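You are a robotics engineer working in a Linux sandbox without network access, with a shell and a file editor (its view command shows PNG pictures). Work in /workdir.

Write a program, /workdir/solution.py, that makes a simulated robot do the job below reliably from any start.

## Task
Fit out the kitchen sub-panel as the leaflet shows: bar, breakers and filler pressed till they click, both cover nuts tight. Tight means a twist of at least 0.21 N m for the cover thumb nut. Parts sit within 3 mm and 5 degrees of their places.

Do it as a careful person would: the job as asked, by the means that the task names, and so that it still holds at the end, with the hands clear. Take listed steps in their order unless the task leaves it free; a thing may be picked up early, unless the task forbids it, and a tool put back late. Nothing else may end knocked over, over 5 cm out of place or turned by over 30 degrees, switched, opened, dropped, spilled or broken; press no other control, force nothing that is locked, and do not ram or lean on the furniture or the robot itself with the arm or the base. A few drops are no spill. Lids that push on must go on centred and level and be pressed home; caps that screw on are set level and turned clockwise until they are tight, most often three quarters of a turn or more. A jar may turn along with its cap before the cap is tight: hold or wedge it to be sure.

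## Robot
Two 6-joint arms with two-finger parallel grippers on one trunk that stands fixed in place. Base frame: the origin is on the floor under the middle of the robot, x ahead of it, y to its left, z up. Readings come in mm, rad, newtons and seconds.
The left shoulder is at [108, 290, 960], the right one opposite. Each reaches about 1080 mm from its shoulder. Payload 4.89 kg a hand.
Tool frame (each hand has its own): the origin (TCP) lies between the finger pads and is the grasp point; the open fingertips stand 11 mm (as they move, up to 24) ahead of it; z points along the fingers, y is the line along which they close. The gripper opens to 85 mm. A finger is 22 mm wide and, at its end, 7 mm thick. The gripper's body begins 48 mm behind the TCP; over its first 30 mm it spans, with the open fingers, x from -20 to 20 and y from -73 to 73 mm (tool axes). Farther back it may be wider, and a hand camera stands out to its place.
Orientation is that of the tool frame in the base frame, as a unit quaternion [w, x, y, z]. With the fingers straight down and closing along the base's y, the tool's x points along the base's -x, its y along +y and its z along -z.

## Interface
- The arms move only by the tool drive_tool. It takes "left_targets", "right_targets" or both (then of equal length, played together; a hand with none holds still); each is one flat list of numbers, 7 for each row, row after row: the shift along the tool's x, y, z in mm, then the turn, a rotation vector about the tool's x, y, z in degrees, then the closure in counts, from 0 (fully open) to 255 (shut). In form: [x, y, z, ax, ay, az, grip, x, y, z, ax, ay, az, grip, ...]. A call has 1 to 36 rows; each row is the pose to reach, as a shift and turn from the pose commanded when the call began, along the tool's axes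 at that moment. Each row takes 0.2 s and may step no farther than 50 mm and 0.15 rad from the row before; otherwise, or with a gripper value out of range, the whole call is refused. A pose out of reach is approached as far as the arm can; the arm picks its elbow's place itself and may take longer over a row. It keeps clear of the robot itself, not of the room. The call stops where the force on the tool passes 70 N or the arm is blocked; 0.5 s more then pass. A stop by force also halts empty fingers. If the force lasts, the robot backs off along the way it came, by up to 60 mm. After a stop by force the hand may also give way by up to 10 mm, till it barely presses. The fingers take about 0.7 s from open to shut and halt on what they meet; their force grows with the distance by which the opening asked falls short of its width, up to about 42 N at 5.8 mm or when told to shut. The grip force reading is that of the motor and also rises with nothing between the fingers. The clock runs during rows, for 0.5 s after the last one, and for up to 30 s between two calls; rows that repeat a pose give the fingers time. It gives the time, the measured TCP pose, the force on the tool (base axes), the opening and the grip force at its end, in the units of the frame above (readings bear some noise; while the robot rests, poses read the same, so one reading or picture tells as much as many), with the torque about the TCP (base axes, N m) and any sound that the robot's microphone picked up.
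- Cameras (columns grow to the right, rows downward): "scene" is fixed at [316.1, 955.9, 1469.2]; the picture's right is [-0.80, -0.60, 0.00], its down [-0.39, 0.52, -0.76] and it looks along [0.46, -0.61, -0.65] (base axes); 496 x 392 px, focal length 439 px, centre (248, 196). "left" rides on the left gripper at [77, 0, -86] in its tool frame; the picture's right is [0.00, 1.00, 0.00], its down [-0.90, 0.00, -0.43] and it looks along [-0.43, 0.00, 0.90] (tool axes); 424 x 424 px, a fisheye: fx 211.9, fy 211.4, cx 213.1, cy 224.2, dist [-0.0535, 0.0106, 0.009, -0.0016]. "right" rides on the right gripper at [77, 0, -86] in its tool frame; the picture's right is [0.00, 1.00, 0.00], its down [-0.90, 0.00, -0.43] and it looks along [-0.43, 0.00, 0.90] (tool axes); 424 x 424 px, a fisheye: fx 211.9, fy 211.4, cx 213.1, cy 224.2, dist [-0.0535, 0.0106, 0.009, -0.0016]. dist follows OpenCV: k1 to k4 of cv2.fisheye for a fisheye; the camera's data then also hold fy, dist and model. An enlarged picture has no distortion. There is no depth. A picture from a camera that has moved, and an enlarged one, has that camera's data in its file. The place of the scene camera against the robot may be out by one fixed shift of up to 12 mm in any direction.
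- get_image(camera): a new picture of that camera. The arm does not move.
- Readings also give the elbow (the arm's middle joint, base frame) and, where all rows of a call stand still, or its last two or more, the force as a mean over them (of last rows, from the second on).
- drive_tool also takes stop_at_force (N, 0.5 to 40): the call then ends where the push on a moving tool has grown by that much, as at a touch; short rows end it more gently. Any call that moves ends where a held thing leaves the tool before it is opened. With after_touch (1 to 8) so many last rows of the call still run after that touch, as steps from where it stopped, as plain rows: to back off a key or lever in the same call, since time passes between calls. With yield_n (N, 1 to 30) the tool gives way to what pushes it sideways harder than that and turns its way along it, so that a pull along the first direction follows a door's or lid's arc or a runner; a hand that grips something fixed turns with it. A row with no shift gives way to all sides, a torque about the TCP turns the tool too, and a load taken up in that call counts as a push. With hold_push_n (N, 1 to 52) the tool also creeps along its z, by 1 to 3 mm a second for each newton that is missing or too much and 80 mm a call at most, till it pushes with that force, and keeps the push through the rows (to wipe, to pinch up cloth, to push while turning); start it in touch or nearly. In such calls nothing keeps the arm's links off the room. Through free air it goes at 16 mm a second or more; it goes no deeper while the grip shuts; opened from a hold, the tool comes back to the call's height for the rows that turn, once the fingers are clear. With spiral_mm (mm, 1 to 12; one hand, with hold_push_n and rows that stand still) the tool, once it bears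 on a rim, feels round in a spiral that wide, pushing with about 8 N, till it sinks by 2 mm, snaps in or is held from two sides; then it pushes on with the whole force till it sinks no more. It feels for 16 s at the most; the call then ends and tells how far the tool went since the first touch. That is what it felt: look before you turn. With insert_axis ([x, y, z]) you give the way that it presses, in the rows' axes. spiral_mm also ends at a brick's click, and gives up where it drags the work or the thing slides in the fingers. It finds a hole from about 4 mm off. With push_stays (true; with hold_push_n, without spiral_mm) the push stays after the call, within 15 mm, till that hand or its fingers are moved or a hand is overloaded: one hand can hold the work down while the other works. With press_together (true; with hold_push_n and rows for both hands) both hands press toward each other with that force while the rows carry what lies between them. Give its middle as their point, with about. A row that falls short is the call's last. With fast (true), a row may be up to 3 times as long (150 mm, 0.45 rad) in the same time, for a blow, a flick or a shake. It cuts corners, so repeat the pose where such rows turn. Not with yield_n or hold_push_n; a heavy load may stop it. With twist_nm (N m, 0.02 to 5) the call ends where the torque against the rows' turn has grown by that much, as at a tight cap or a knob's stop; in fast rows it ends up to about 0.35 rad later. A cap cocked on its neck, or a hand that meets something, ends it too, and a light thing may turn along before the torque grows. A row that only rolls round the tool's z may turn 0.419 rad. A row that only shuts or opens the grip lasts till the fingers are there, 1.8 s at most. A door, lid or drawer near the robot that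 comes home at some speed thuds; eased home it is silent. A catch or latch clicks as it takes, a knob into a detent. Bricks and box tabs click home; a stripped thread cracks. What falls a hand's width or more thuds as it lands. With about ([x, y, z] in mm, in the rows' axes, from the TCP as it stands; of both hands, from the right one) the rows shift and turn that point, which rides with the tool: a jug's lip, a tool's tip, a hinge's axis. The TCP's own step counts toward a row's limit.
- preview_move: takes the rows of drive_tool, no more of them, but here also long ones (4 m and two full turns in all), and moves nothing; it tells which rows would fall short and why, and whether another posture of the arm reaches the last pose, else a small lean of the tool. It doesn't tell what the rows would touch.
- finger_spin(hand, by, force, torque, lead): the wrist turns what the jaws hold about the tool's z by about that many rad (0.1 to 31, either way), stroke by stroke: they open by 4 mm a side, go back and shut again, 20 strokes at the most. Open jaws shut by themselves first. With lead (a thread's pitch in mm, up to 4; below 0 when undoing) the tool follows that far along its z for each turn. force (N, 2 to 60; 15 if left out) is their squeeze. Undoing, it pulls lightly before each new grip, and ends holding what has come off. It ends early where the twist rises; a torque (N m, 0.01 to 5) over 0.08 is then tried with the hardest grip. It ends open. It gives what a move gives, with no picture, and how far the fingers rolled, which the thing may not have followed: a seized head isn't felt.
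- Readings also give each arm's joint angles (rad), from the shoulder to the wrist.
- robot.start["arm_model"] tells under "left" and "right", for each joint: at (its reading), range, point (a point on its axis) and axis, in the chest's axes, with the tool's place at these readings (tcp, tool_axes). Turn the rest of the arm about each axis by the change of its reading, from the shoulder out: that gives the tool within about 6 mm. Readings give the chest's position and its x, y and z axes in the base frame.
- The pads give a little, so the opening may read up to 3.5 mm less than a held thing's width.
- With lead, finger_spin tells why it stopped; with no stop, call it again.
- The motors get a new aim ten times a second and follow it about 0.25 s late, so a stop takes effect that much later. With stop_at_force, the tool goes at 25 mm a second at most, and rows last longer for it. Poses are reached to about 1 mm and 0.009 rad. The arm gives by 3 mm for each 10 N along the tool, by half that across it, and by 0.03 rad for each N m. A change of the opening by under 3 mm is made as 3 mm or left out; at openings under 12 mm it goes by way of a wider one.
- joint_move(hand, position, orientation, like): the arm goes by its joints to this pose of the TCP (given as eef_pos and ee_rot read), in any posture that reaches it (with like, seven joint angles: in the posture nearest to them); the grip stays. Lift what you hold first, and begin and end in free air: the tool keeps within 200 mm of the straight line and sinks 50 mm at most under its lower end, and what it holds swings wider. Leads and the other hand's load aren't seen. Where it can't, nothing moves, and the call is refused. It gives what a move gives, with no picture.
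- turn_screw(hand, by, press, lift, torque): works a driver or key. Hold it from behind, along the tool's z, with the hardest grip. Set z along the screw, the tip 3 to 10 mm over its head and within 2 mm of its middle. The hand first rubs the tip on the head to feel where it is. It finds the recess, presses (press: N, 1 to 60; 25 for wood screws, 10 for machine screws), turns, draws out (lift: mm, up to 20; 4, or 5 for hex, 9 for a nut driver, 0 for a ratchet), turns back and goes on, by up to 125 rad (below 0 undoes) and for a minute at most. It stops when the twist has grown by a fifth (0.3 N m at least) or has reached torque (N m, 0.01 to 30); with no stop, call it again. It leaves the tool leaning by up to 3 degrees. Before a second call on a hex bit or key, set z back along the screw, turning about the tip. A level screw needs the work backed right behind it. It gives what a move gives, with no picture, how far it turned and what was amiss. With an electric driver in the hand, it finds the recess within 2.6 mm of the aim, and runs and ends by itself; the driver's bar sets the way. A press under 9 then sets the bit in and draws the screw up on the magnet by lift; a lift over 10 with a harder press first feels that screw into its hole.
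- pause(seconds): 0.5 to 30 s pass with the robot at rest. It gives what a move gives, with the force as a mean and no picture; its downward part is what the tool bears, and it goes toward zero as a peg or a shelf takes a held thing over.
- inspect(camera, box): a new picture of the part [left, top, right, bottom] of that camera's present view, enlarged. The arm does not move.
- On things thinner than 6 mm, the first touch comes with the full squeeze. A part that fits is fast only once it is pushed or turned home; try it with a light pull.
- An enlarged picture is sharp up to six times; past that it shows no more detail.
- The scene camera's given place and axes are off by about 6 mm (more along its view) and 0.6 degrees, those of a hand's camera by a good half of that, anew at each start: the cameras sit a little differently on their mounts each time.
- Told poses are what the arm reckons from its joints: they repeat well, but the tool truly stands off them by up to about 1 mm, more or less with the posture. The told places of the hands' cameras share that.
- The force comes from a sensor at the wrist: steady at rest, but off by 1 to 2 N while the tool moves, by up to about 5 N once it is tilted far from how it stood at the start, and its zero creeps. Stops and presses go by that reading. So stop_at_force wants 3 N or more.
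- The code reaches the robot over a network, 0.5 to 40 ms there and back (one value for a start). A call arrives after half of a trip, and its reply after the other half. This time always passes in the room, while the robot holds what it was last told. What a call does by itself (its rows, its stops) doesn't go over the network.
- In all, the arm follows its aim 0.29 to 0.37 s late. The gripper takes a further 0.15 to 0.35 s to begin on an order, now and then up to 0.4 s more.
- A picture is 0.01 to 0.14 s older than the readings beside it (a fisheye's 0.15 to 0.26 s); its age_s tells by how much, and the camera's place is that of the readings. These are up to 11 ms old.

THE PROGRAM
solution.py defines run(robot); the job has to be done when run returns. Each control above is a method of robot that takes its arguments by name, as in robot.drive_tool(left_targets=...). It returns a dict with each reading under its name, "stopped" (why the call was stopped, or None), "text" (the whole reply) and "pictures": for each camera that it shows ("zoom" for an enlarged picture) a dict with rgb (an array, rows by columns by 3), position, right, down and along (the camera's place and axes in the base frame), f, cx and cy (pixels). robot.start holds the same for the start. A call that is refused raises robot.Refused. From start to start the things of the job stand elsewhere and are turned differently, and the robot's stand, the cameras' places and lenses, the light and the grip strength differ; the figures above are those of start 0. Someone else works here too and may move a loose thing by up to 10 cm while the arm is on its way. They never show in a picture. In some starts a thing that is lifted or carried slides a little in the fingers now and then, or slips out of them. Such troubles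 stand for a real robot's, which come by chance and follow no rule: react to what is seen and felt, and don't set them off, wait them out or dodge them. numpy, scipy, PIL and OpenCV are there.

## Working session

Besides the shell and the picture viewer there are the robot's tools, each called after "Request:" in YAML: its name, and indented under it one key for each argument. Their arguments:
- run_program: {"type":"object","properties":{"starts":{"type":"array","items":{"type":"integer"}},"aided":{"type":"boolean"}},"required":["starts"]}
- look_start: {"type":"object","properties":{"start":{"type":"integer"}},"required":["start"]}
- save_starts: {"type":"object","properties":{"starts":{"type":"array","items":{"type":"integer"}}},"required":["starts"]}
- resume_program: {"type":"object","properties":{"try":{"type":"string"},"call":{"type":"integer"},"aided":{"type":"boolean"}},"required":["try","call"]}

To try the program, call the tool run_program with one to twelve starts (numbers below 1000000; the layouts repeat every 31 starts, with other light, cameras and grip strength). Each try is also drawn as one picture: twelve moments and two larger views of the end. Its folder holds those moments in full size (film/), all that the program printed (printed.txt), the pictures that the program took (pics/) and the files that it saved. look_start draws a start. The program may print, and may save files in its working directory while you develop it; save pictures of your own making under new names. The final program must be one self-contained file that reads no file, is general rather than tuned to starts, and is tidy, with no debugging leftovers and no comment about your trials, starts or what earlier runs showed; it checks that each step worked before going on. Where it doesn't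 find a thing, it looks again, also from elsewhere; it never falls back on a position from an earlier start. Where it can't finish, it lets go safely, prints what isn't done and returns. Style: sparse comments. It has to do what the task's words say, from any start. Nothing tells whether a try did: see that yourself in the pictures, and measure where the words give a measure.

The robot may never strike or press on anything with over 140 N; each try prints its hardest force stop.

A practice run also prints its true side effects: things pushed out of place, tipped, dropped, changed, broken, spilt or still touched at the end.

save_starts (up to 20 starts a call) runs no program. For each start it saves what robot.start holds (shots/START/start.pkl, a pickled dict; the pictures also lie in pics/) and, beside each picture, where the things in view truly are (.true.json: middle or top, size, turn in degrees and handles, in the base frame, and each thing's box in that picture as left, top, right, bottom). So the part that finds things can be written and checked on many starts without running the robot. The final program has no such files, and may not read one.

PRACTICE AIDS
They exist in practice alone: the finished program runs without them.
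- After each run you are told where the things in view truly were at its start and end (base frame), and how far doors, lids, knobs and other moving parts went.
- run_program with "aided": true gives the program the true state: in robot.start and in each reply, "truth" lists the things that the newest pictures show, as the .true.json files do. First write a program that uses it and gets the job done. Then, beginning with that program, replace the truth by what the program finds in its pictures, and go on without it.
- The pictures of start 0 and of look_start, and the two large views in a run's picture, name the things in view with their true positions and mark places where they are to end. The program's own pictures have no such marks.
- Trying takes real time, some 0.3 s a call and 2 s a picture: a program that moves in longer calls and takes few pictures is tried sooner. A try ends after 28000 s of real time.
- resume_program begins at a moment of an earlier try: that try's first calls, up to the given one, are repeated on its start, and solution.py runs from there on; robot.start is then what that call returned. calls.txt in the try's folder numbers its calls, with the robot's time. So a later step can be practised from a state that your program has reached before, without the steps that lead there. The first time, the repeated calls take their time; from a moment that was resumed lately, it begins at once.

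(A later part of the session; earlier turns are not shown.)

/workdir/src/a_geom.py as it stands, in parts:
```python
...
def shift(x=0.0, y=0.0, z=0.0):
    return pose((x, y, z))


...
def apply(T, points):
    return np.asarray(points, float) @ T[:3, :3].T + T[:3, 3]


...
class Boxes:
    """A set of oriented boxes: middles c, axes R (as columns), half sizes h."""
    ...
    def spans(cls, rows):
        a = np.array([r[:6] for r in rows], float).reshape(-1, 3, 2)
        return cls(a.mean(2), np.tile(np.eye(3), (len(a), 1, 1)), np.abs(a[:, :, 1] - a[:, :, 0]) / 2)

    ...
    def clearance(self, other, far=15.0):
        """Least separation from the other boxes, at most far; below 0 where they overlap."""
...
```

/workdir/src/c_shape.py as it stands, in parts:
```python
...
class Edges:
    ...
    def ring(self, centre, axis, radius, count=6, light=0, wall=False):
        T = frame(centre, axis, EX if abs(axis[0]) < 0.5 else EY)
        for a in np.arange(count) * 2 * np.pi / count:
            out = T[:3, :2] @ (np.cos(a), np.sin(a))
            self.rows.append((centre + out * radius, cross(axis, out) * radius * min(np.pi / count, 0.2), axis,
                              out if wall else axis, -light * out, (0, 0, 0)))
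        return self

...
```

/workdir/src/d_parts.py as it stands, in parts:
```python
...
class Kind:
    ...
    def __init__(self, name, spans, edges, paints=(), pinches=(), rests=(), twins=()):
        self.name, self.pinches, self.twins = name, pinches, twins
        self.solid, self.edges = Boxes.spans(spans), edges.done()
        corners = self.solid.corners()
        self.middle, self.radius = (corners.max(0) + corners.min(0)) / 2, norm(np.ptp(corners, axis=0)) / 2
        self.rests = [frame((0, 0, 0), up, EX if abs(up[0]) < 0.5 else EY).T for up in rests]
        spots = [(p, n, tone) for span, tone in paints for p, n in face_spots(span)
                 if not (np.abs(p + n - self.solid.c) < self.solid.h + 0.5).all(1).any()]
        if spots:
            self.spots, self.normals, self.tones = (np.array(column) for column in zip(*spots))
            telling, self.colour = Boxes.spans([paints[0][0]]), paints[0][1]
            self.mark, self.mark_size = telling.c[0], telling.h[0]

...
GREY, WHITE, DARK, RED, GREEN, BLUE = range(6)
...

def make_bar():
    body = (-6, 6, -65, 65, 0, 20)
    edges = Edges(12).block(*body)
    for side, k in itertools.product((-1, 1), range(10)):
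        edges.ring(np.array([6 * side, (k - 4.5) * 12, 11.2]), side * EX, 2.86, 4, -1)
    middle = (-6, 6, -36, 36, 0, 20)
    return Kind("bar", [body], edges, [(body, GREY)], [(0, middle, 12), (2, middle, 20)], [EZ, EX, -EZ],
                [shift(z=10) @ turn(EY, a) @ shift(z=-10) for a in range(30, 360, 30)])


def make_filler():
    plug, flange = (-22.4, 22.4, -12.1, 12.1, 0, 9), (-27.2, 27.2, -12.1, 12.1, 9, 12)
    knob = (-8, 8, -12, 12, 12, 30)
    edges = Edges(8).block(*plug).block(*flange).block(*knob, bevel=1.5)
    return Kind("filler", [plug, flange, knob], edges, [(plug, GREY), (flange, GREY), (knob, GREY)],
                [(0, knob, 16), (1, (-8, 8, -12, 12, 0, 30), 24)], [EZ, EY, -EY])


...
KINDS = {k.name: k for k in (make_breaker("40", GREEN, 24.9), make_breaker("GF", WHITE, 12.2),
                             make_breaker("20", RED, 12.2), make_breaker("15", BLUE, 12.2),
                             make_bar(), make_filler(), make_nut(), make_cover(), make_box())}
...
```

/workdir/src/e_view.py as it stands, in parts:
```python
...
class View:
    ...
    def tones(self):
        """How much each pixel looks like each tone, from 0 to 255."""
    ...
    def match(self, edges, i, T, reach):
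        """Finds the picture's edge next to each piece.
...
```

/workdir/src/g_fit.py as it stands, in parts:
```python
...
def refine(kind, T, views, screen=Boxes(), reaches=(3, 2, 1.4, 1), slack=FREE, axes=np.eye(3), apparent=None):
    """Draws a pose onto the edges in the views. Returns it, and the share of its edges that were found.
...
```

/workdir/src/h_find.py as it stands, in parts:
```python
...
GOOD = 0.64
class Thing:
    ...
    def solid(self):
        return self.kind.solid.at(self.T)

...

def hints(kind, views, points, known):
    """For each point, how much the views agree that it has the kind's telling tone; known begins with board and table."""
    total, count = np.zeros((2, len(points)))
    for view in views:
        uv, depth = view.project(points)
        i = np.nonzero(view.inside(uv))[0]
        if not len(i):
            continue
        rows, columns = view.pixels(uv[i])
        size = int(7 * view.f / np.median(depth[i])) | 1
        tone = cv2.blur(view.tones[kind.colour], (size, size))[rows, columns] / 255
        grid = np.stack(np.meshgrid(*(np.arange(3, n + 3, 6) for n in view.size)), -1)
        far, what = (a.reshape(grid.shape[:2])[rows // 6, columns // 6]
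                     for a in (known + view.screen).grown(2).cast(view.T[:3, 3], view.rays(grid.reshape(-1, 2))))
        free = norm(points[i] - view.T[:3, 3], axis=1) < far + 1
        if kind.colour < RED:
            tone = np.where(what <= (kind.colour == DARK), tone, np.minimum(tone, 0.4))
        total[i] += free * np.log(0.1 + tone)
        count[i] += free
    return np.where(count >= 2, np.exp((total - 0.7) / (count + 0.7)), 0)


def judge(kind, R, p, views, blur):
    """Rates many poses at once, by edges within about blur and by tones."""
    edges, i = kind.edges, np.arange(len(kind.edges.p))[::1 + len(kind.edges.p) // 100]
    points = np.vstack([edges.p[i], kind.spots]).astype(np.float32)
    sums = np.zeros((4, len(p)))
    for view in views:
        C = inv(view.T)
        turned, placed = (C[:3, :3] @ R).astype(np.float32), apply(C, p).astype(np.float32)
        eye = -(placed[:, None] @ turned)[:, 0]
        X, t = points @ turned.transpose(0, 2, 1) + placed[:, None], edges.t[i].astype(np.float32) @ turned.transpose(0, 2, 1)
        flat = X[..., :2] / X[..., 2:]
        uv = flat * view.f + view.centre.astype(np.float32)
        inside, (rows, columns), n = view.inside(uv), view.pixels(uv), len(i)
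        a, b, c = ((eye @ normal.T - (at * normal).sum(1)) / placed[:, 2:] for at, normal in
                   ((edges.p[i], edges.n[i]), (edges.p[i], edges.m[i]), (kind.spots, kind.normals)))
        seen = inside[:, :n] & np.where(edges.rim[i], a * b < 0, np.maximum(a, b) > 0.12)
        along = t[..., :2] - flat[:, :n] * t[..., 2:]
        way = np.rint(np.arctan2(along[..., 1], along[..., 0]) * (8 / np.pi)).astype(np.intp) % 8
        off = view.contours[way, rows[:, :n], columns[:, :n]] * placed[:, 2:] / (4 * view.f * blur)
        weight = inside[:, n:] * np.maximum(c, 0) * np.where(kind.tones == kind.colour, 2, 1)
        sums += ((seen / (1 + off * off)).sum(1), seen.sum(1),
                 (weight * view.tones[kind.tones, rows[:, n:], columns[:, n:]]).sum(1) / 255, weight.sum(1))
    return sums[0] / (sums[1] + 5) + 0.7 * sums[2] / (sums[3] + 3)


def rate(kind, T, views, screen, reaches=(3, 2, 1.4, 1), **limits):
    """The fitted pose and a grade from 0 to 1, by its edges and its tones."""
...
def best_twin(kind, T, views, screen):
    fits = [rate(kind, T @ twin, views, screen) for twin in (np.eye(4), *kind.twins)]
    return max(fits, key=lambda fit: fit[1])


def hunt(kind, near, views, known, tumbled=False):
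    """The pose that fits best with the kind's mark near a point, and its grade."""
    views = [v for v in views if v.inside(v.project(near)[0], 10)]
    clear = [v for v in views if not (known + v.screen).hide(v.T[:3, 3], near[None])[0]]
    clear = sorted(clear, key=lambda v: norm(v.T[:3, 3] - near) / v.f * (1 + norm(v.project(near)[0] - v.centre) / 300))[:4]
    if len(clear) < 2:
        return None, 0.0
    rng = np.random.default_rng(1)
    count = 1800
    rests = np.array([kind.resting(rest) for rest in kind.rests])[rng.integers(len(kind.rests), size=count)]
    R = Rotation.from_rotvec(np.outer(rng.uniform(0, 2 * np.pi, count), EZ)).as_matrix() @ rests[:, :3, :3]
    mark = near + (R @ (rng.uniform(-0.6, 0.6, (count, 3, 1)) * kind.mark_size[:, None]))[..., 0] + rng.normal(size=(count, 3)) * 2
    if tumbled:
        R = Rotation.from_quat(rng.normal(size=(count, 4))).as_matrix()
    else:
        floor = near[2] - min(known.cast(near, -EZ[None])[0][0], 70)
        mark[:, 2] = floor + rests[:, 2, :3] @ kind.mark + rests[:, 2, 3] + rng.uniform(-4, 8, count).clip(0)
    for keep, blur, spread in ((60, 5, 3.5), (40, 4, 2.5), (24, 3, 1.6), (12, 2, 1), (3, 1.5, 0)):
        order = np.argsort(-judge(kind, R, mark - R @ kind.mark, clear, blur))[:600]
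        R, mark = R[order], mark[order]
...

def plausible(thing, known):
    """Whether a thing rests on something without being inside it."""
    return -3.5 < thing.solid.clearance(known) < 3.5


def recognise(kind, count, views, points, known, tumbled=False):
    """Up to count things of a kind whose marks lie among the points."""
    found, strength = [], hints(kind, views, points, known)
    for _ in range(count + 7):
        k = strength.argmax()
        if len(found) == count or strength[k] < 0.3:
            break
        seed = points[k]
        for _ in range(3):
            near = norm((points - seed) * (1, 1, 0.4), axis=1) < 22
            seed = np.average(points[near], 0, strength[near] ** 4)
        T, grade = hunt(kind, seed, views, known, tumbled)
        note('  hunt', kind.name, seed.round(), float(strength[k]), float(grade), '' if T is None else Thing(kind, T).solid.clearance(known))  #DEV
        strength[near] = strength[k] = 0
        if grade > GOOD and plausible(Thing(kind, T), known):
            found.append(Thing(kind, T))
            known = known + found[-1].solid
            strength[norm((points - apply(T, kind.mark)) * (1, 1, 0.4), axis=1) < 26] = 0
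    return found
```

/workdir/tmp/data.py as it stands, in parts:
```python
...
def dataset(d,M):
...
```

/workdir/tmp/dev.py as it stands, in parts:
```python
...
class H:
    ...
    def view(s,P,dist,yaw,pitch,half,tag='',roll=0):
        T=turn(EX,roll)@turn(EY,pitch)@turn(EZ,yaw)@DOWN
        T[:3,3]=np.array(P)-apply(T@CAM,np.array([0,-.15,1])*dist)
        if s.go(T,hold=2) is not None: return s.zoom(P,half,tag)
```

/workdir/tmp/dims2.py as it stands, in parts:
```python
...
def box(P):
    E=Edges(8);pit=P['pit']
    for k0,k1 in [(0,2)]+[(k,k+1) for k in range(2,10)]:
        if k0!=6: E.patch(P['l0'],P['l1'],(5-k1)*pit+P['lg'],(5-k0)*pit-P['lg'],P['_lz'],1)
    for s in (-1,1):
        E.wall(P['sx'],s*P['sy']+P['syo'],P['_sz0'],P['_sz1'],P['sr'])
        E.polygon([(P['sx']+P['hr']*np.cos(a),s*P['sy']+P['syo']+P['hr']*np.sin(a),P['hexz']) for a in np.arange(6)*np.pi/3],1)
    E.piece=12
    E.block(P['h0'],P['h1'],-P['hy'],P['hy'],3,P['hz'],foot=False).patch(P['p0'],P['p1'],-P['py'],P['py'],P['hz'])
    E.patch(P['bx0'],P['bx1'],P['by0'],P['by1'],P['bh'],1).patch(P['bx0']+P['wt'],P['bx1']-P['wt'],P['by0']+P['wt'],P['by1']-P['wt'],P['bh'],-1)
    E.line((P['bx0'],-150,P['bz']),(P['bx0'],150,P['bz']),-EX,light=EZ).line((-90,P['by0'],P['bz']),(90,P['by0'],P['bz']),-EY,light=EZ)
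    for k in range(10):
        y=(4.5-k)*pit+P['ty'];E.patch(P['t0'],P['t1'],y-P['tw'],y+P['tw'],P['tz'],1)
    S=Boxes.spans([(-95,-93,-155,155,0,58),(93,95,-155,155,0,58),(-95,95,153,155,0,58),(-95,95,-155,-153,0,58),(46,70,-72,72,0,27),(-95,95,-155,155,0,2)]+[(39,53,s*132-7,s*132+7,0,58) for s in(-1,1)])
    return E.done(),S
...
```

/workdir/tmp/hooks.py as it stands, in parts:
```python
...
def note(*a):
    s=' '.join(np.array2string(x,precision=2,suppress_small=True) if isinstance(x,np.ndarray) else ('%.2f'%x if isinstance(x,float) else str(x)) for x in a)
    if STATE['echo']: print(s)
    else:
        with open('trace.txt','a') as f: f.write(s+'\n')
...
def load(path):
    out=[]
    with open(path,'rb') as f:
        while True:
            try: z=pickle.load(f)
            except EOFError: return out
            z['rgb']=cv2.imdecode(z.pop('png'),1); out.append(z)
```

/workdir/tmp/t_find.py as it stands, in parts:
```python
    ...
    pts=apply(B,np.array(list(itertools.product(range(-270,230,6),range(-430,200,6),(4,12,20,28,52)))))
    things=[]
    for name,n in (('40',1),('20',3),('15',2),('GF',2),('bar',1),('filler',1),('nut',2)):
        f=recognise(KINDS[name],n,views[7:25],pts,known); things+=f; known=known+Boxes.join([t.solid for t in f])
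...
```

View /workdir/tmp/m.png

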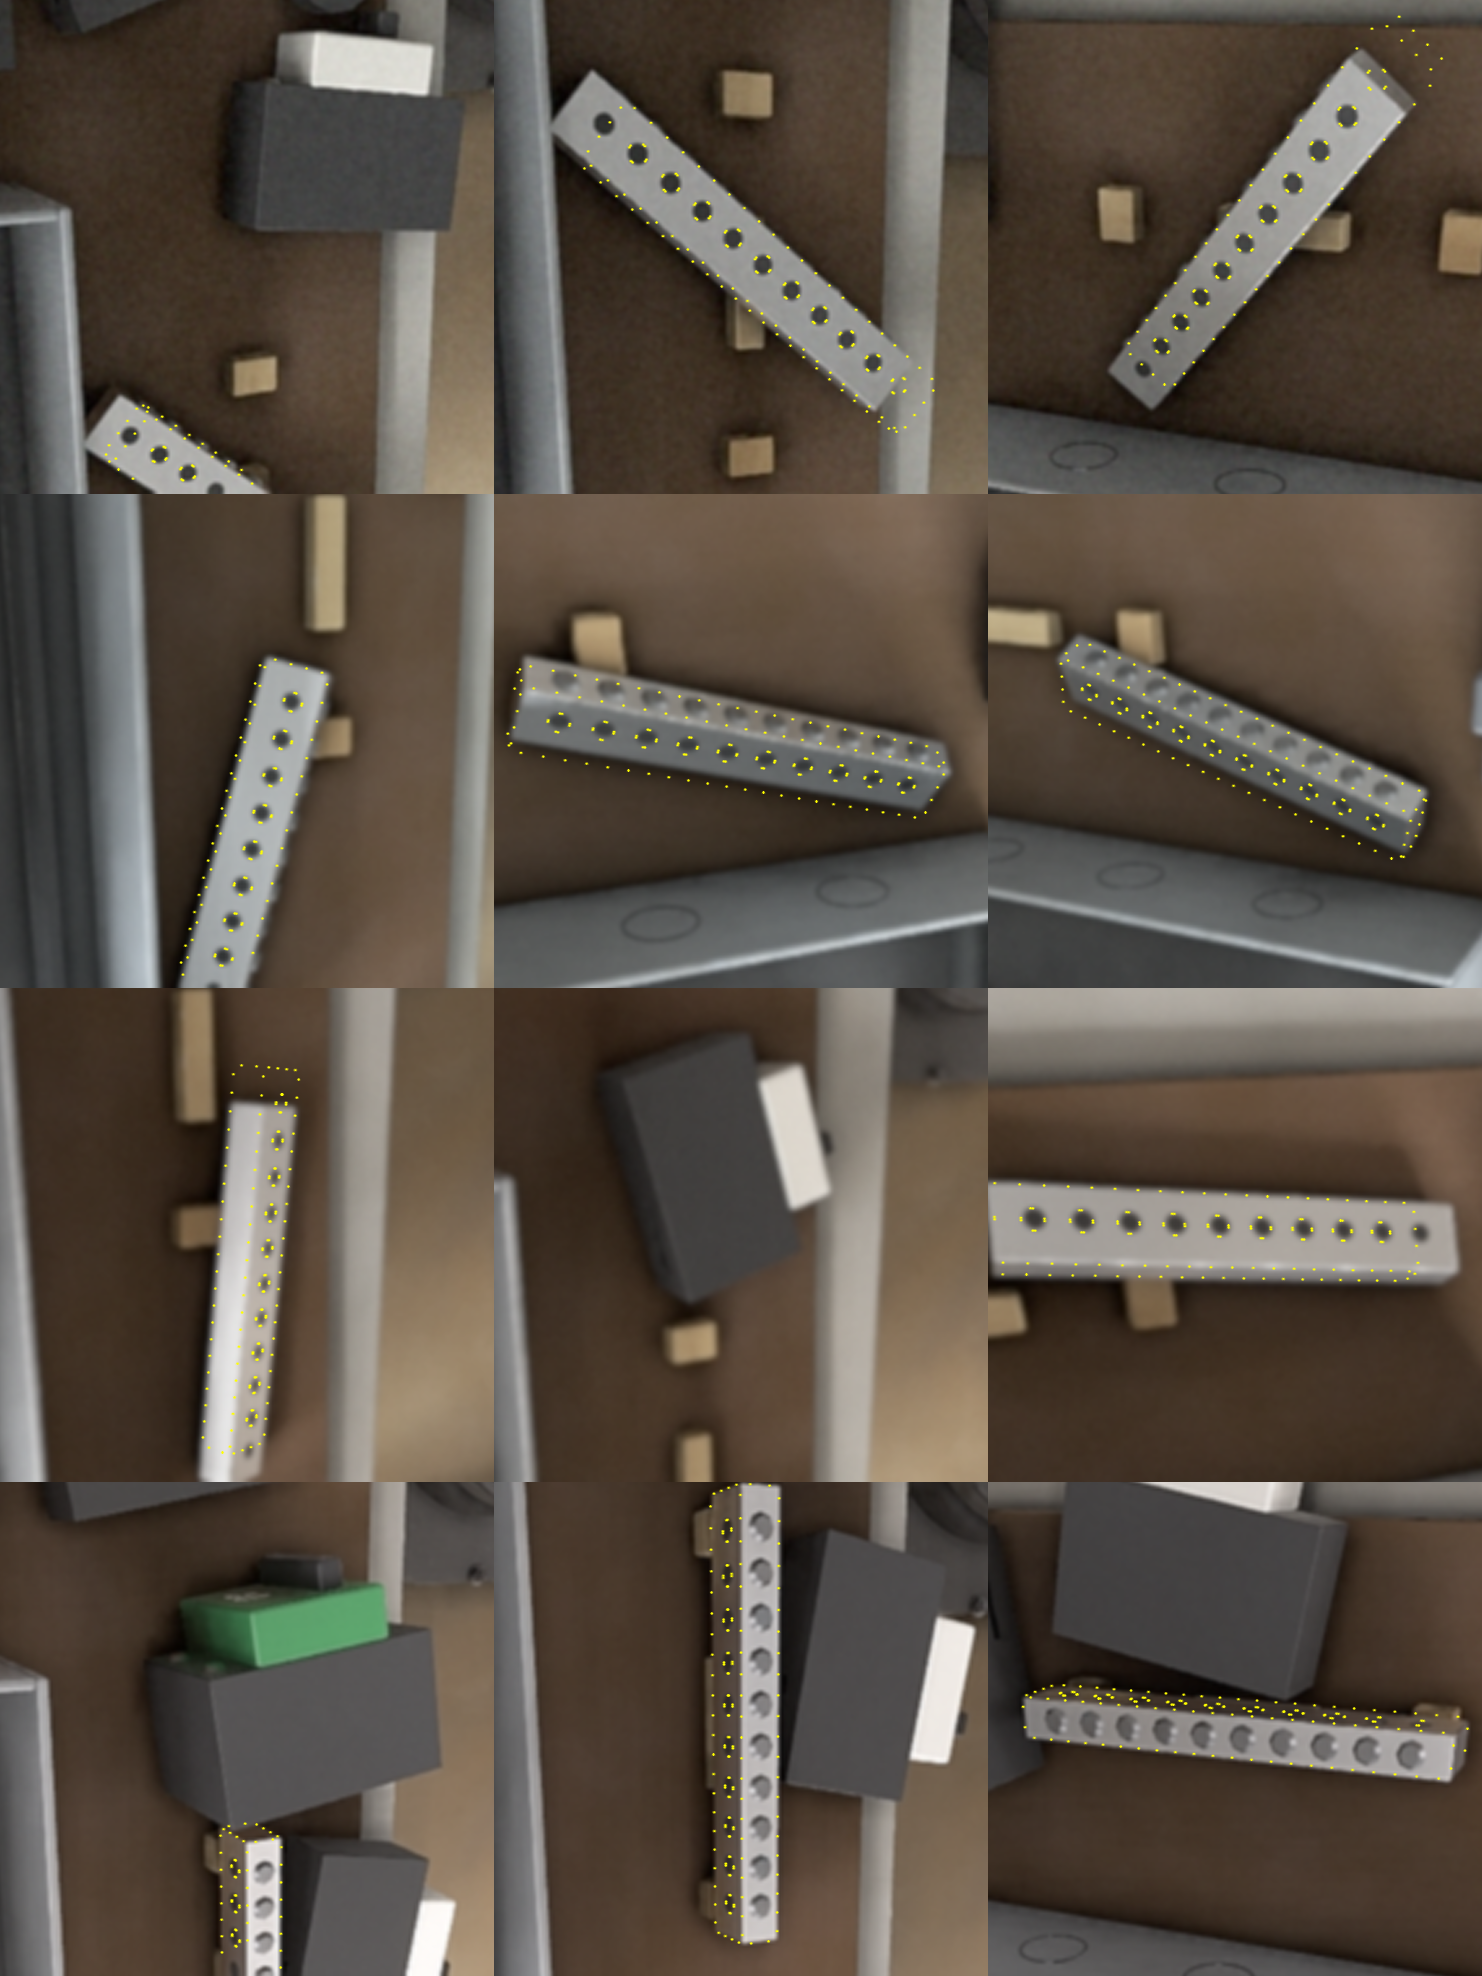

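```bash
cd /workdir; python3 - <<'E'
s=open('src/h_find.py').read()
s=s.replace('''def hints(kind, views, points, known):
    """For each point, how much the views agree that it has the kind's telling tone; known begins with board and table."""''','''def hints(colour, views, points, known):
    """For each point, how much the views agree that something new of a tone is there. known begins with board and table."""''')
a=s.index('def hints');b=s.index('def judge')
s=s[:a]+s[a:b].replace('kind.colour','colour')+s[b:]
s=s.replace('''    fits = [rate(kind, T @ twin, views, screen) for twin in (np.eye(4), *kind.twins)]
    return max(fits, key=lambda fit: fit[1])
''','''    """The best fit among a pose and those that look much like it."""
    best = rate(kind, T, views, screen)
    for _ in range(3):
        other = max((rate(kind, best[0] @ twin, views, screen) for twin in kind.twins), key=lambda fit: fit[1], default=best)
        if other[1] <= best[1] + 0.002:
            break
        best = other
    return best
''')
s=s.replace('''def hunt(kind, near, views, known, tumbled=False):
    """The pose that fits best with the kind's mark near a point, and its grade."""''','''def hunt(kind, part, near, views, known, tumbled=False):
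    """The pose that fits best with a part (a box) of the kind near a point, and its grade."""''')
s=s.replace("kind.mark_size[:, None]","part.h.T")
a=s.index('def hunt');b=s.index('def plausible')
s=s[:a]+s[a:b].replace('kind.mark','part.c[0]')+s[b:]
s=s.replace("-3.5 < thing.solid","-7 < thing.solid")
a=s.index('def recognise')
s=s[:a]+'''def recognise(kind, count, views, points, known, tumbled=False):
    """Up to count things of a kind among the points."""
    found = []
    for part, colour in kind.marks:
        strength = hints(colour, views, points, known) if len(found) < count else np.zeros(1)
        for _ in range(count + 8):
            k = strength.argmax()
            if len(found) == count or strength[k] < 0.3:
                break
            seed = points[k]
            for _ in range(3):
                near = norm((points - seed) * (1, 1, 0.4), axis=1) < 22
                seed = np.average(points[near], 0, strength[near] ** 4 + 1e-9)
            strength[near] = strength[k] = 0
            T, grade = hunt(kind, part, seed, views, known, tumbled)
            note('  hunt', kind.name, seed.round(), float(grade), '' if T is None else Thing(kind, T).solid.clearance(known))  #DEV
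            if grade > GOOD and plausible(Thing(kind, T), known):
                found.append(Thing(kind, T))
                known = known + found[-1].solid
                strength[norm((points - apply(T, part.c)) * (1, 1, 0.4), axis=1) < 26] = 0
    return found


'''
open('src/h_find.py','w').write(s)
s=open('src/d_parts.py').read()
s=s.replace("            telling, self.colour = Boxes.spans([paints[0][0]]), paints[0][1]\n            self.mark, self.mark_size = telling.c[0], telling.h[0]",
"            self.colour = paints[0][1]\n            self.marks = list({tone: (Boxes.spans([span]), tone) for span, tone in paints[::-1]}.values())[::-1]")
s=s.replace("for a in range(30, 360, 30)])","for a in range(20, 360, 20)]\n                + [shift(y=y) for y in (-24, -12, 12, 24)])")
s=s.replace("    middle = (-6, 6, -36","    for k in range(10):\n        edges.ring(np.array([0, (k - 4.5) * 12, SZ]), EZ, SR, 4)\n    middle = (-6, 6, -36")
s=s.replace("def make_bar():","def make_bar(SZ=21.5, SR=3.2):")
open('src/d_parts.py','w').write(s)
E
cd tmp; cat > t5.py <<'E'
from data import *
import h_find as M
from h_find import *
print([(b.c,t) for b,t in KINDS['GF'].marks],[(b.c,t) for b,t in KINDS['filler'].marks])
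B,views,truth=dataset('/workdir/runs/012_start52',M); T=[T for k,T in pickle.load(open('found52.pkl','rb')) if k=='bar'][0]
for z in (20,20.7,21.4,22,22.6,23.2): print(z,['%.3f'%refine(make_bar(z,r),T,views[7:25],reaches=(1,1))[1] for r in (2.6,2.9,3.2,3.5,3.8,4.1)])
E
python3 t5.py
```

```text
[(array([[ 0.,  0., 52.]]), 1), (array([[ 0.,  0., 22.]]), 2)] [(array([[0. , 0. , 4.5]]), 0)]
20 ['0.726', '0.726', '0.741', '0.767', '0.785', '0.771']
20.7 ['0.755', '0.755', '0.756', '0.765', '0.778', '0.765']
21.4 ['0.776', '0.777', '0.765', '0.755', '0.748', '0.737']
22 ['0.775', '0.774', '0.761', '0.743', '0.724', '0.712']
22.6 ['0.758', '0.759', '0.745', '0.730', '0.715', '0.715']
23.2 ['0.729', '0.729', '0.723', '0.719', '0.719', '0.722']
```

```bash
cd /workdir; python3 - <<'E'
s=open('src/d_parts.py').read()
s=s.replace("def make_bar(SZ=21.5, SR=3.2):","def make_bar():").replace("12, SZ]), EZ, SR, 4)","12, 20.3]), EZ, 3.8, 4)")
s=s.replace("[(plug, GREY), (flange, GREY), (knob, GREY)]","[(flange, GREY), (plug, GREY), (knob, GREY)]")
s=s.replace("list({tone: (Boxes.spans([span]), tone) for span, tone in paints[::-1]}.values())[::-1]","[(Boxes.spans([span]), tone) for span, tone in paints[:1 if self.colour == GREY else 2]]")
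open('src/d_parts.py','w').write(s)
E
cd tmp; sed -i "s/('filler',1),('nut',2)/('nut',2),('filler',1)/" t_find.py; (python3 t_find.py 31 32 35 40 48 49 & python3 t_find.py 52 53 54 56 60 61; wait)
```

```text
31 21s 12 40:0.86 GF:0.82 20:0.86 15:0.83 GF:0.83 20:0.86 20:0.85 15:0.83 bar:0.84 nut:0.89!t3/0 h-97 d1.2 filler:0.74 nut:0.85
52 25s 12 40:0.87 GF:0.88 20:0.87 15:0.82 GF:0.82 20:0.86 20:0.86 15:0.80 bar:0.79 nut:0.84 filler:0.83 nut:0.83
32 20s 12 40:0.79 GF:0.80 20:0.83 15:0.79 GF:0.76 20:0.82 20:0.80 15:0.84 bar:0.85 nut:0.81 filler:0.83 nut:0.86
53 24s 12 40:0.87 GF:0.86 20:0.88 15:0.87 GF:0.88 20:0.88 20:0.89 15:0.87 bar:0.85 nut:0.85 filler:0.83 nut:0.82
35 20s 12 40:0.89 GF:0.89 20:0.90 15:0.91 GF:0.89 20:0.91 20:0.92 15:0.78!t3/0 h0 d1.4 bar:0.91 nut:0.90 filler:0.85 nut:0.87
54 19s 12 40:0.82 GF:0.83 20:0.85 15:0.82 GF:0.77 20:0.85 20:0.84 15:0.83 bar:0.85 nut:0.84 filler:0.82 nut:0.84
56 14s 12 40:0.87 GF:0.85 20:0.89 15:0.87 GF:0.59 20:0.87 20:0.88 15:0.87 bar:0.86 MISS nut [999.  88. 762.] t0 MISS filler [719. 408. 766.] t90 nut:0.85
40 23s 12 40:0.85 GF:0.76 20:0.84 15:0.83 GF:0.81 20:0.83 20:0.86 15:0.82 bar:0.85 nut:0.82 filler:0.68 nut:0.84
60 16s 12 40:0.85 GF:0.82 20:0.84 15:0.83 GF:0.79 20:0.85 20:0.84 15:0.82 bar:0.83 nut:0.82!t3/0 h-164 d0.6 filler:0.84 nut:0.77
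48 19s 12 40:0.82 GF:0.80 20:0.79 15:0.81 GF:0.74 20:0.81 20:0.79 15:0.76 bar:0.86 nut:0.82 filler:0.68 nut:0.81
61 18s 12 40:0.88 GF:0.90 20:0.88 15:0.87 GF:0.80 20:0.87 20:0.88 15:0.87 bar:0.85 nut:0.86 filler:0.85 nut:0.87
49 21s 12 40:0.85 GF:0.84 20:0.84 15:0.82 GF:0.81 20:0.85 20:0.77 15:0.80 bar:0.87 nut:0.86 filler:0.87 nut:0.87
```

```bash
cd /workdir; python3 - <<'E'
s=open('src/h_find.py').read()
a=s.index('def recognise')
s=s[:a]+'''def recognise(wanted, views, points, known, tumbled=False):
    """Things of the wanted names that lie among the points."""
    wanted, found = list(wanted), []
    for colour in (GREEN, RED, BLUE, GREY):
        strength, misses = None, 0
        while misses < 8:
            rivals = [(KINDS[name], part) for name in sorted(set(wanted)) for part, tone in KINDS[name].marks
                      if tone == colour or max(tone, colour) < RED]
            if rivals and strength is None:
                strength, untried = hints(colour, views, points, known), np.ones(len(points)) if not misses else untried
            if not rivals or (strength * untried).max() < 0.3:
                break
            k = (strength * untried).argmax()
            seed = points[k]
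            for _ in range(3):
                near = norm((points - seed) * (1, 1, 0.4), axis=1) < 22
                seed = np.average(points[near], 0, strength[near] ** 4 + 1e-9)
            untried[near] = untried[k] = 0
            best, best_grade = None, GOOD
            for kind, part in rivals:
                T, grade = hunt(kind, part, seed, views, known, tumbled)
                note('  hunt', kind.name, seed.round(), float(grade), '' if T is None else Thing(kind, T).solid.clearance(known))  #DEV
                if grade > best_grade and plausible(Thing(kind, T), known):
                    best, best_grade = Thing(kind, T), grade
            if best is None:
                misses += 1
            else:
                wanted.remove(best.kind.name)
                found.append(best)
                known, strength = known + best.solid, None
    return found


'''
s=s.replace("strength, misses = None, 0\n","strength, untried, misses = None, np.ones(len(points)), 0\n").replace("strength, untried = hints(colour, views, points, known), np.ones(len(points)) if not misses else untried","strength = hints(colour, views, points, known)")
s=s.replace('''        if colour < RED:
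            tone = np.where(what <= (colour == DARK), tone, np.minimum(tone, 0.4))
''','''        if colour == GREY:
            dark = cv2.blur(view.tones[DARK], (size, size))[rows, columns] / 255
            tone = np.select([what == 0, what == 1], [tone, np.maximum(dark, 0.25 * tone)], np.minimum(tone, 0.4))
''')
open('src/h_find.py','w').write(s)
s=open('tmp/t_find.py').read()
a=s.index("    things=[]");b=s.index("    s=[]")
s=s[:a]+"    things=recognise([n for n,_ in LEAFLET]+['bar','filler','nut','nut'],views[7:25],pts,known)\n"+s[b:]
open('tmp/t_find.py','w').write(s)
E
cd tmp; (python3 t_find.py 31 32 35 40 48 49 v > a.txt & python3 t_find.py 52 53 54 56 60 61 v > b.txt; wait); grep -hv hunt a.txt b.txt; python3 - <<'E'
import re,collections
L=[l for f in('a.txt','b.txt') for l in open(f) if 'hunt' in l]
G=collections.defaultdict(list)
for l in L:
    m=re.match(r'\s+hunt (\S+) \[(.*)\] (\S+) ?(\S*)',l); G[m[1]].append(float(m[3]))
for k,g in G.items(): print(k,len(g),sorted([x for x in g if x>.52]))
E
```

```text
31 36s 12 40:0.86 GF:0.82 20:0.86 15:0.83 GF:0.83 20:0.86 20:0.85 15:0.83 bar:0.84 nut:0.90!t3/0 h-93 d1.3 filler:0.74 nut:0.85
32 33s 12 40:0.79 GF:0.80 20:0.83 15:0.79 GF:0.76 20:0.82 20:0.80 15:0.84 bar:0.85 nut:0.81 filler:0.83 nut:0.86
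35 35s 12 40:0.89 GF:0.88 20:0.90 15:0.91 GF:0.89 20:0.91 20:0.92 15:0.78!t3/0 h0 d1.4 bar:0.91 nut:0.91 filler:0.85 nut:0.87
40 36s 12 40:0.85 GF:0.77 20:0.84 15:0.83 GF:0.80 20:0.83 20:0.86 15:0.82 bar:0.86 nut:0.82 filler:0.68 nut:0.85
48 33s 12 40:0.82 GF:0.80 20:0.78 15:0.81 GF:0.75 20:0.81 20:0.79 15:0.76 bar:0.86 nut:0.82 filler:0.68 nut:0.81!t3/0 h-9 d1.4
49 32s 12 40:0.85 GF:0.84 20:0.84 15:0.82 GF:0.81 20:0.85 20:0.77 15:0.80 bar:0.87 nut:0.85 filler:0.87 nut:0.87
52 61s 12 40:0.87 GF:0.88 20:0.87 15:0.82 GF:0.82 20:0.86 20:0.86 15:0.80 bar:0.79 nut:0.84 filler:0.83 nut:0.83
53 34s 12 40:0.87 GF:0.86 20:0.88 15:0.87 GF:0.88 20:0.87 20:0.89 15:0.87 bar:0.85 nut:0.85 filler:0.84 nut:0.83
54 34s 12 40:0.82 GF:0.83 20:0.85 15:0.82 GF:0.78 20:0.85 20:0.84 15:0.83 bar:0.85 nut:0.84 filler:0.82 nut:0.84
56 26s 12 40:0.87 GF:0.86 20:0.89 15:0.87 GF:0.59 20:0.87 20:0.88 15:0.87 bar:0.86 nut:0.86 filler:0.84 nut:0.84
60 37s 12 40:0.85 GF:0.83 20:0.84 15:0.83 GF:0.80 20:0.85 20:0.84 15:0.82 bar:0.74!t72/60 h0 d1.7 nut:0.82!t3/0 h-164 d0.6 filler:0.84 nut:0.76
61 30s 12 40:0.88 GF:0.90 20:0.88 15:0.87 GF:0.82 20:0.87 20:0.88 15:0.87 bar:0.85 nut:0.86 filler:0.85 nut:0.87
40 12 [0.79, 0.81, 0.83, 0.84, 0.85, 0.85, 0.85, 0.87, 0.87, 0.89, 0.89, 0.89]
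20 37 [0.73, 0.76, 0.78, 0.79, 0.8, 0.81, 0.83, 0.83, 0.84, 0.84, 0.84, 0.84, 0.84, 0.85, 0.85, 0.85, 0.85, 0.86, 0.86, 0.86, 0.86, 0.86, 0.87, 0.87, 0.87, 0.87, 0.87, 0.87, 0.88, 0.88, 0.88, 0.88, 0.88, 0.89, 0.89, 0.91]
15 24 [0.78, 0.79, 0.79, 0.8, 0.81, 0.81, 0.82, 0.82, 0.83, 0.83, 0.83, 0.83, 0.84, 0.84, 0.84, 0.85, 0.86, 0.87, 0.88, 0.88, 0.88, 0.89, 0.89, 0.91]
GF 52 [0.6, 0.67, 0.68, 0.74, 0.74, 0.75, 0.75, 0.76, 0.76, 0.79, 0.79, 0.8, 0.8, 0.8, 0.8, 0.81, 0.82, 0.82, 0.82, 0.82, 0.82, 0.82, 0.82, 0.82, 0.82, 0.83, 0.83, 0.83, 0.84, 0.84, 0.84, 0.84, 0.85, 0.86, 0.87, 0.87, 0.89, 0.89, 0.89, 0.89, 0.89, 0.89, 0.91, 0.91]
bar 51 [0.53, 0.53, 0.53, 0.54, 0.59, 0.73, 0.8, 0.83, 0.84, 0.85, 0.86, 0.86, 0.86, 0.86, 0.87, 0.87, 0.92]
filler 71 [0.53, 0.54, 0.55, 0.56, 0.56, 0.57, 0.57, 0.58, 0.59, 0.59, 0.59, 0.59, 0.61, 0.62, 0.62, 0.63, 0.64, 0.68, 0.68, 0.74, 0.81, 0.83, 0.83, 0.84, 0.84, 0.85, 0.85, 0.86, 0.87]
nut 63 [0.55, 0.55, 0.56, 0.56, 0.58, 0.6, 0.77, 0.8, 0.82, 0.82, 0.82, 0.83, 0.83, 0.84, 0.84, 0.84, 0.84, 0.84, 0.85, 0.86, 0.86, 0.86, 0.87, 0.87, 0.87, 0.88, 0.88, 0.88, 0.9, 0.91]
```

```bash
cd /workdir && ls -la . src tmp && wc -l src/*.py
```

```text
.:
total 40
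drwxr-xr-x  8 agent agent 4096 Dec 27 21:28 .
drwxr-xr-x 22 root  root  4096 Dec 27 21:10 ..
drwxr-xr-x  2 agent agent 4096 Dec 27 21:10 pics
drwxr-xr-x 24 agent agent 4096 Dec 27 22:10 runs
drwxr-xr-x 33 agent agent 4096 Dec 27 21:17 shots
-rw-r--r--  1 agent agent 1763 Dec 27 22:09 solution.py
drwxr-xr-x  3 agent agent 4096 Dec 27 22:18 src
drwxr-xr-x  3 agent agent 4096 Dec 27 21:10 start0
drwxr-xr-x  3 agent agent 4096 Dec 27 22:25 tmp

src:
total 72
drwxr-xr-x 3 agent agent 4096 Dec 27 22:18 .
drwxr-xr-x 8 agent agent 4096 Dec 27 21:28 ..
drwxr-xr-x 2 agent agent 4096 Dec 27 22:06 __pycache__
-rw-r--r-- 1 agent agent 5666 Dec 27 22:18 a_geom.py
-rw-r--r-- 1 agent agent 3433 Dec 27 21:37 b_arm.py
-rw-r--r-- 1 agent agent 2786 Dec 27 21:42 c_shape.py
-rw-r--r-- 1 agent agent 6418 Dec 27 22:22 d_parts.py
-rw-r--r-- 1 agent agent 6722 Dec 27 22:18 e_view.py
-rw-r--r-- 1 agent agent 7643 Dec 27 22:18 f_hand.py
-rw-r--r-- 1 agent agent 5440 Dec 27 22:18 g_fit.py
-rw-r--r-- 1 agent agent 8491 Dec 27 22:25 h_find.py

tmp:
total 50860
drwxr-xr-x 3 agent agent     4096 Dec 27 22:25 .
drwxr-xr-x 8 agent agent     4096 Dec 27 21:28 ..
drwxr-xr-x 2 agent agent     4096 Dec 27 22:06 __pycache__
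-rw-r--r-- 1 agent agent     6780 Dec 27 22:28 a.txt
-rw-r--r-- 1 agent agent     6728 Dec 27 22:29 b.txt
-rw-r--r-- 1 agent agent      955 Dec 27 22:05 blocks.py
-rw-r--r-- 1 agent agent     4322 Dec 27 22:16 box12.pkl
-rw-r--r-- 1 agent agent 47751802 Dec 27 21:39 cal0.pkl
-rw-r--r-- 1 agent agent     2367 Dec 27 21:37 calib.py
-rw-r--r-- 1 agent agent     1278 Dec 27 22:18 data.py
-rw-r--r-- 1 agent agent     3109 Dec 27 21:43 dev.py
-rw-r--r-- 1 agent agent     2737 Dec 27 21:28 dev0.py
-rw-r--r-- 1 agent agent     3367 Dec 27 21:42 dims.py
-rw-r--r-- 1 agent agent     4171 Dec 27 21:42 dims2.py
-rw-r--r-- 1 agent agent     3557 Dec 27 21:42 fit0.pkl
-rw-r--r-- 1 agent agent     2117 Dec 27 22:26 found31.pkl
-rw-r--r-- 1 agent agent     2117 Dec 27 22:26 found32.pkl
-rw-r--r-- 1 agent agent     2117 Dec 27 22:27 found35.pkl
-rw-r--r-- 1 agent agent     2117 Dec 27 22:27 found40.pkl
-rw-r--r-- 1 agent agent     2117 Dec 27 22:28 found48.pkl
-rw-r--r-- 1 agent agent     2117 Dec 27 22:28 found49.pkl
-rw-r--r-- 1 agent agent     2117 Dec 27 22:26 found52.pkl
-rw-r--r-- 1 agent agent     2117 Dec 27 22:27 found53.pkl
-rw-r--r-- 1 agent agent     2117 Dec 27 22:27 found54.pkl
-rw-r--r-- 1 agent agent     2117 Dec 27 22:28 found56.pkl
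-rw-r--r-- 1 agent agent     2117 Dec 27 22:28 found60.pkl
-rw-r--r-- 1 agent agent     2117 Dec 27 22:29 found61.pkl
-rw-r--r-- 1 agent agent     1503 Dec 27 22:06 hooks.py
-rw-r--r-- 1 agent agent      949 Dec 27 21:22 lay.py
-rw-r--r-- 1 agent agent  2612720 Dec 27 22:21 m.png
-rw-r--r-- 1 agent agent  1534614 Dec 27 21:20 m2.png
-rw-r--r-- 1 agent agent      769 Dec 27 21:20 mont.py
-rw-r--r-- 1 agent agent     1578 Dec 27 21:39 ortho.py
-rw-r--r-- 1 agent agent      367 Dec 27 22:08 showv.py
-rw-r--r-- 1 agent agent      570 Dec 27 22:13 t1.py
-rw-r--r-- 1 agent agent     1879 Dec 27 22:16 t2.py
-rw-r--r-- 1 agent agent      408 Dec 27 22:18 t3.py
-rw-r--r-- 1 agent agent      675 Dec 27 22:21 t4.py
-rw-r--r-- 1 agent agent      416 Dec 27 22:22 t5.py
-rw-r--r-- 1 agent agent     1432 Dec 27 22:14 t_box.py
-rw-r--r-- 1 agent agent     1467 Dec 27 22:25 t_find.py
  174 src/a_geom.py
   69 src/b_arm.py
   64 src/c_shape.py
  130 src/d_parts.py
  131 src/e_view.py
  170 src/f_hand.py
  101 src/g_fit.py
  167 src/h_find.py
 1006 total
```

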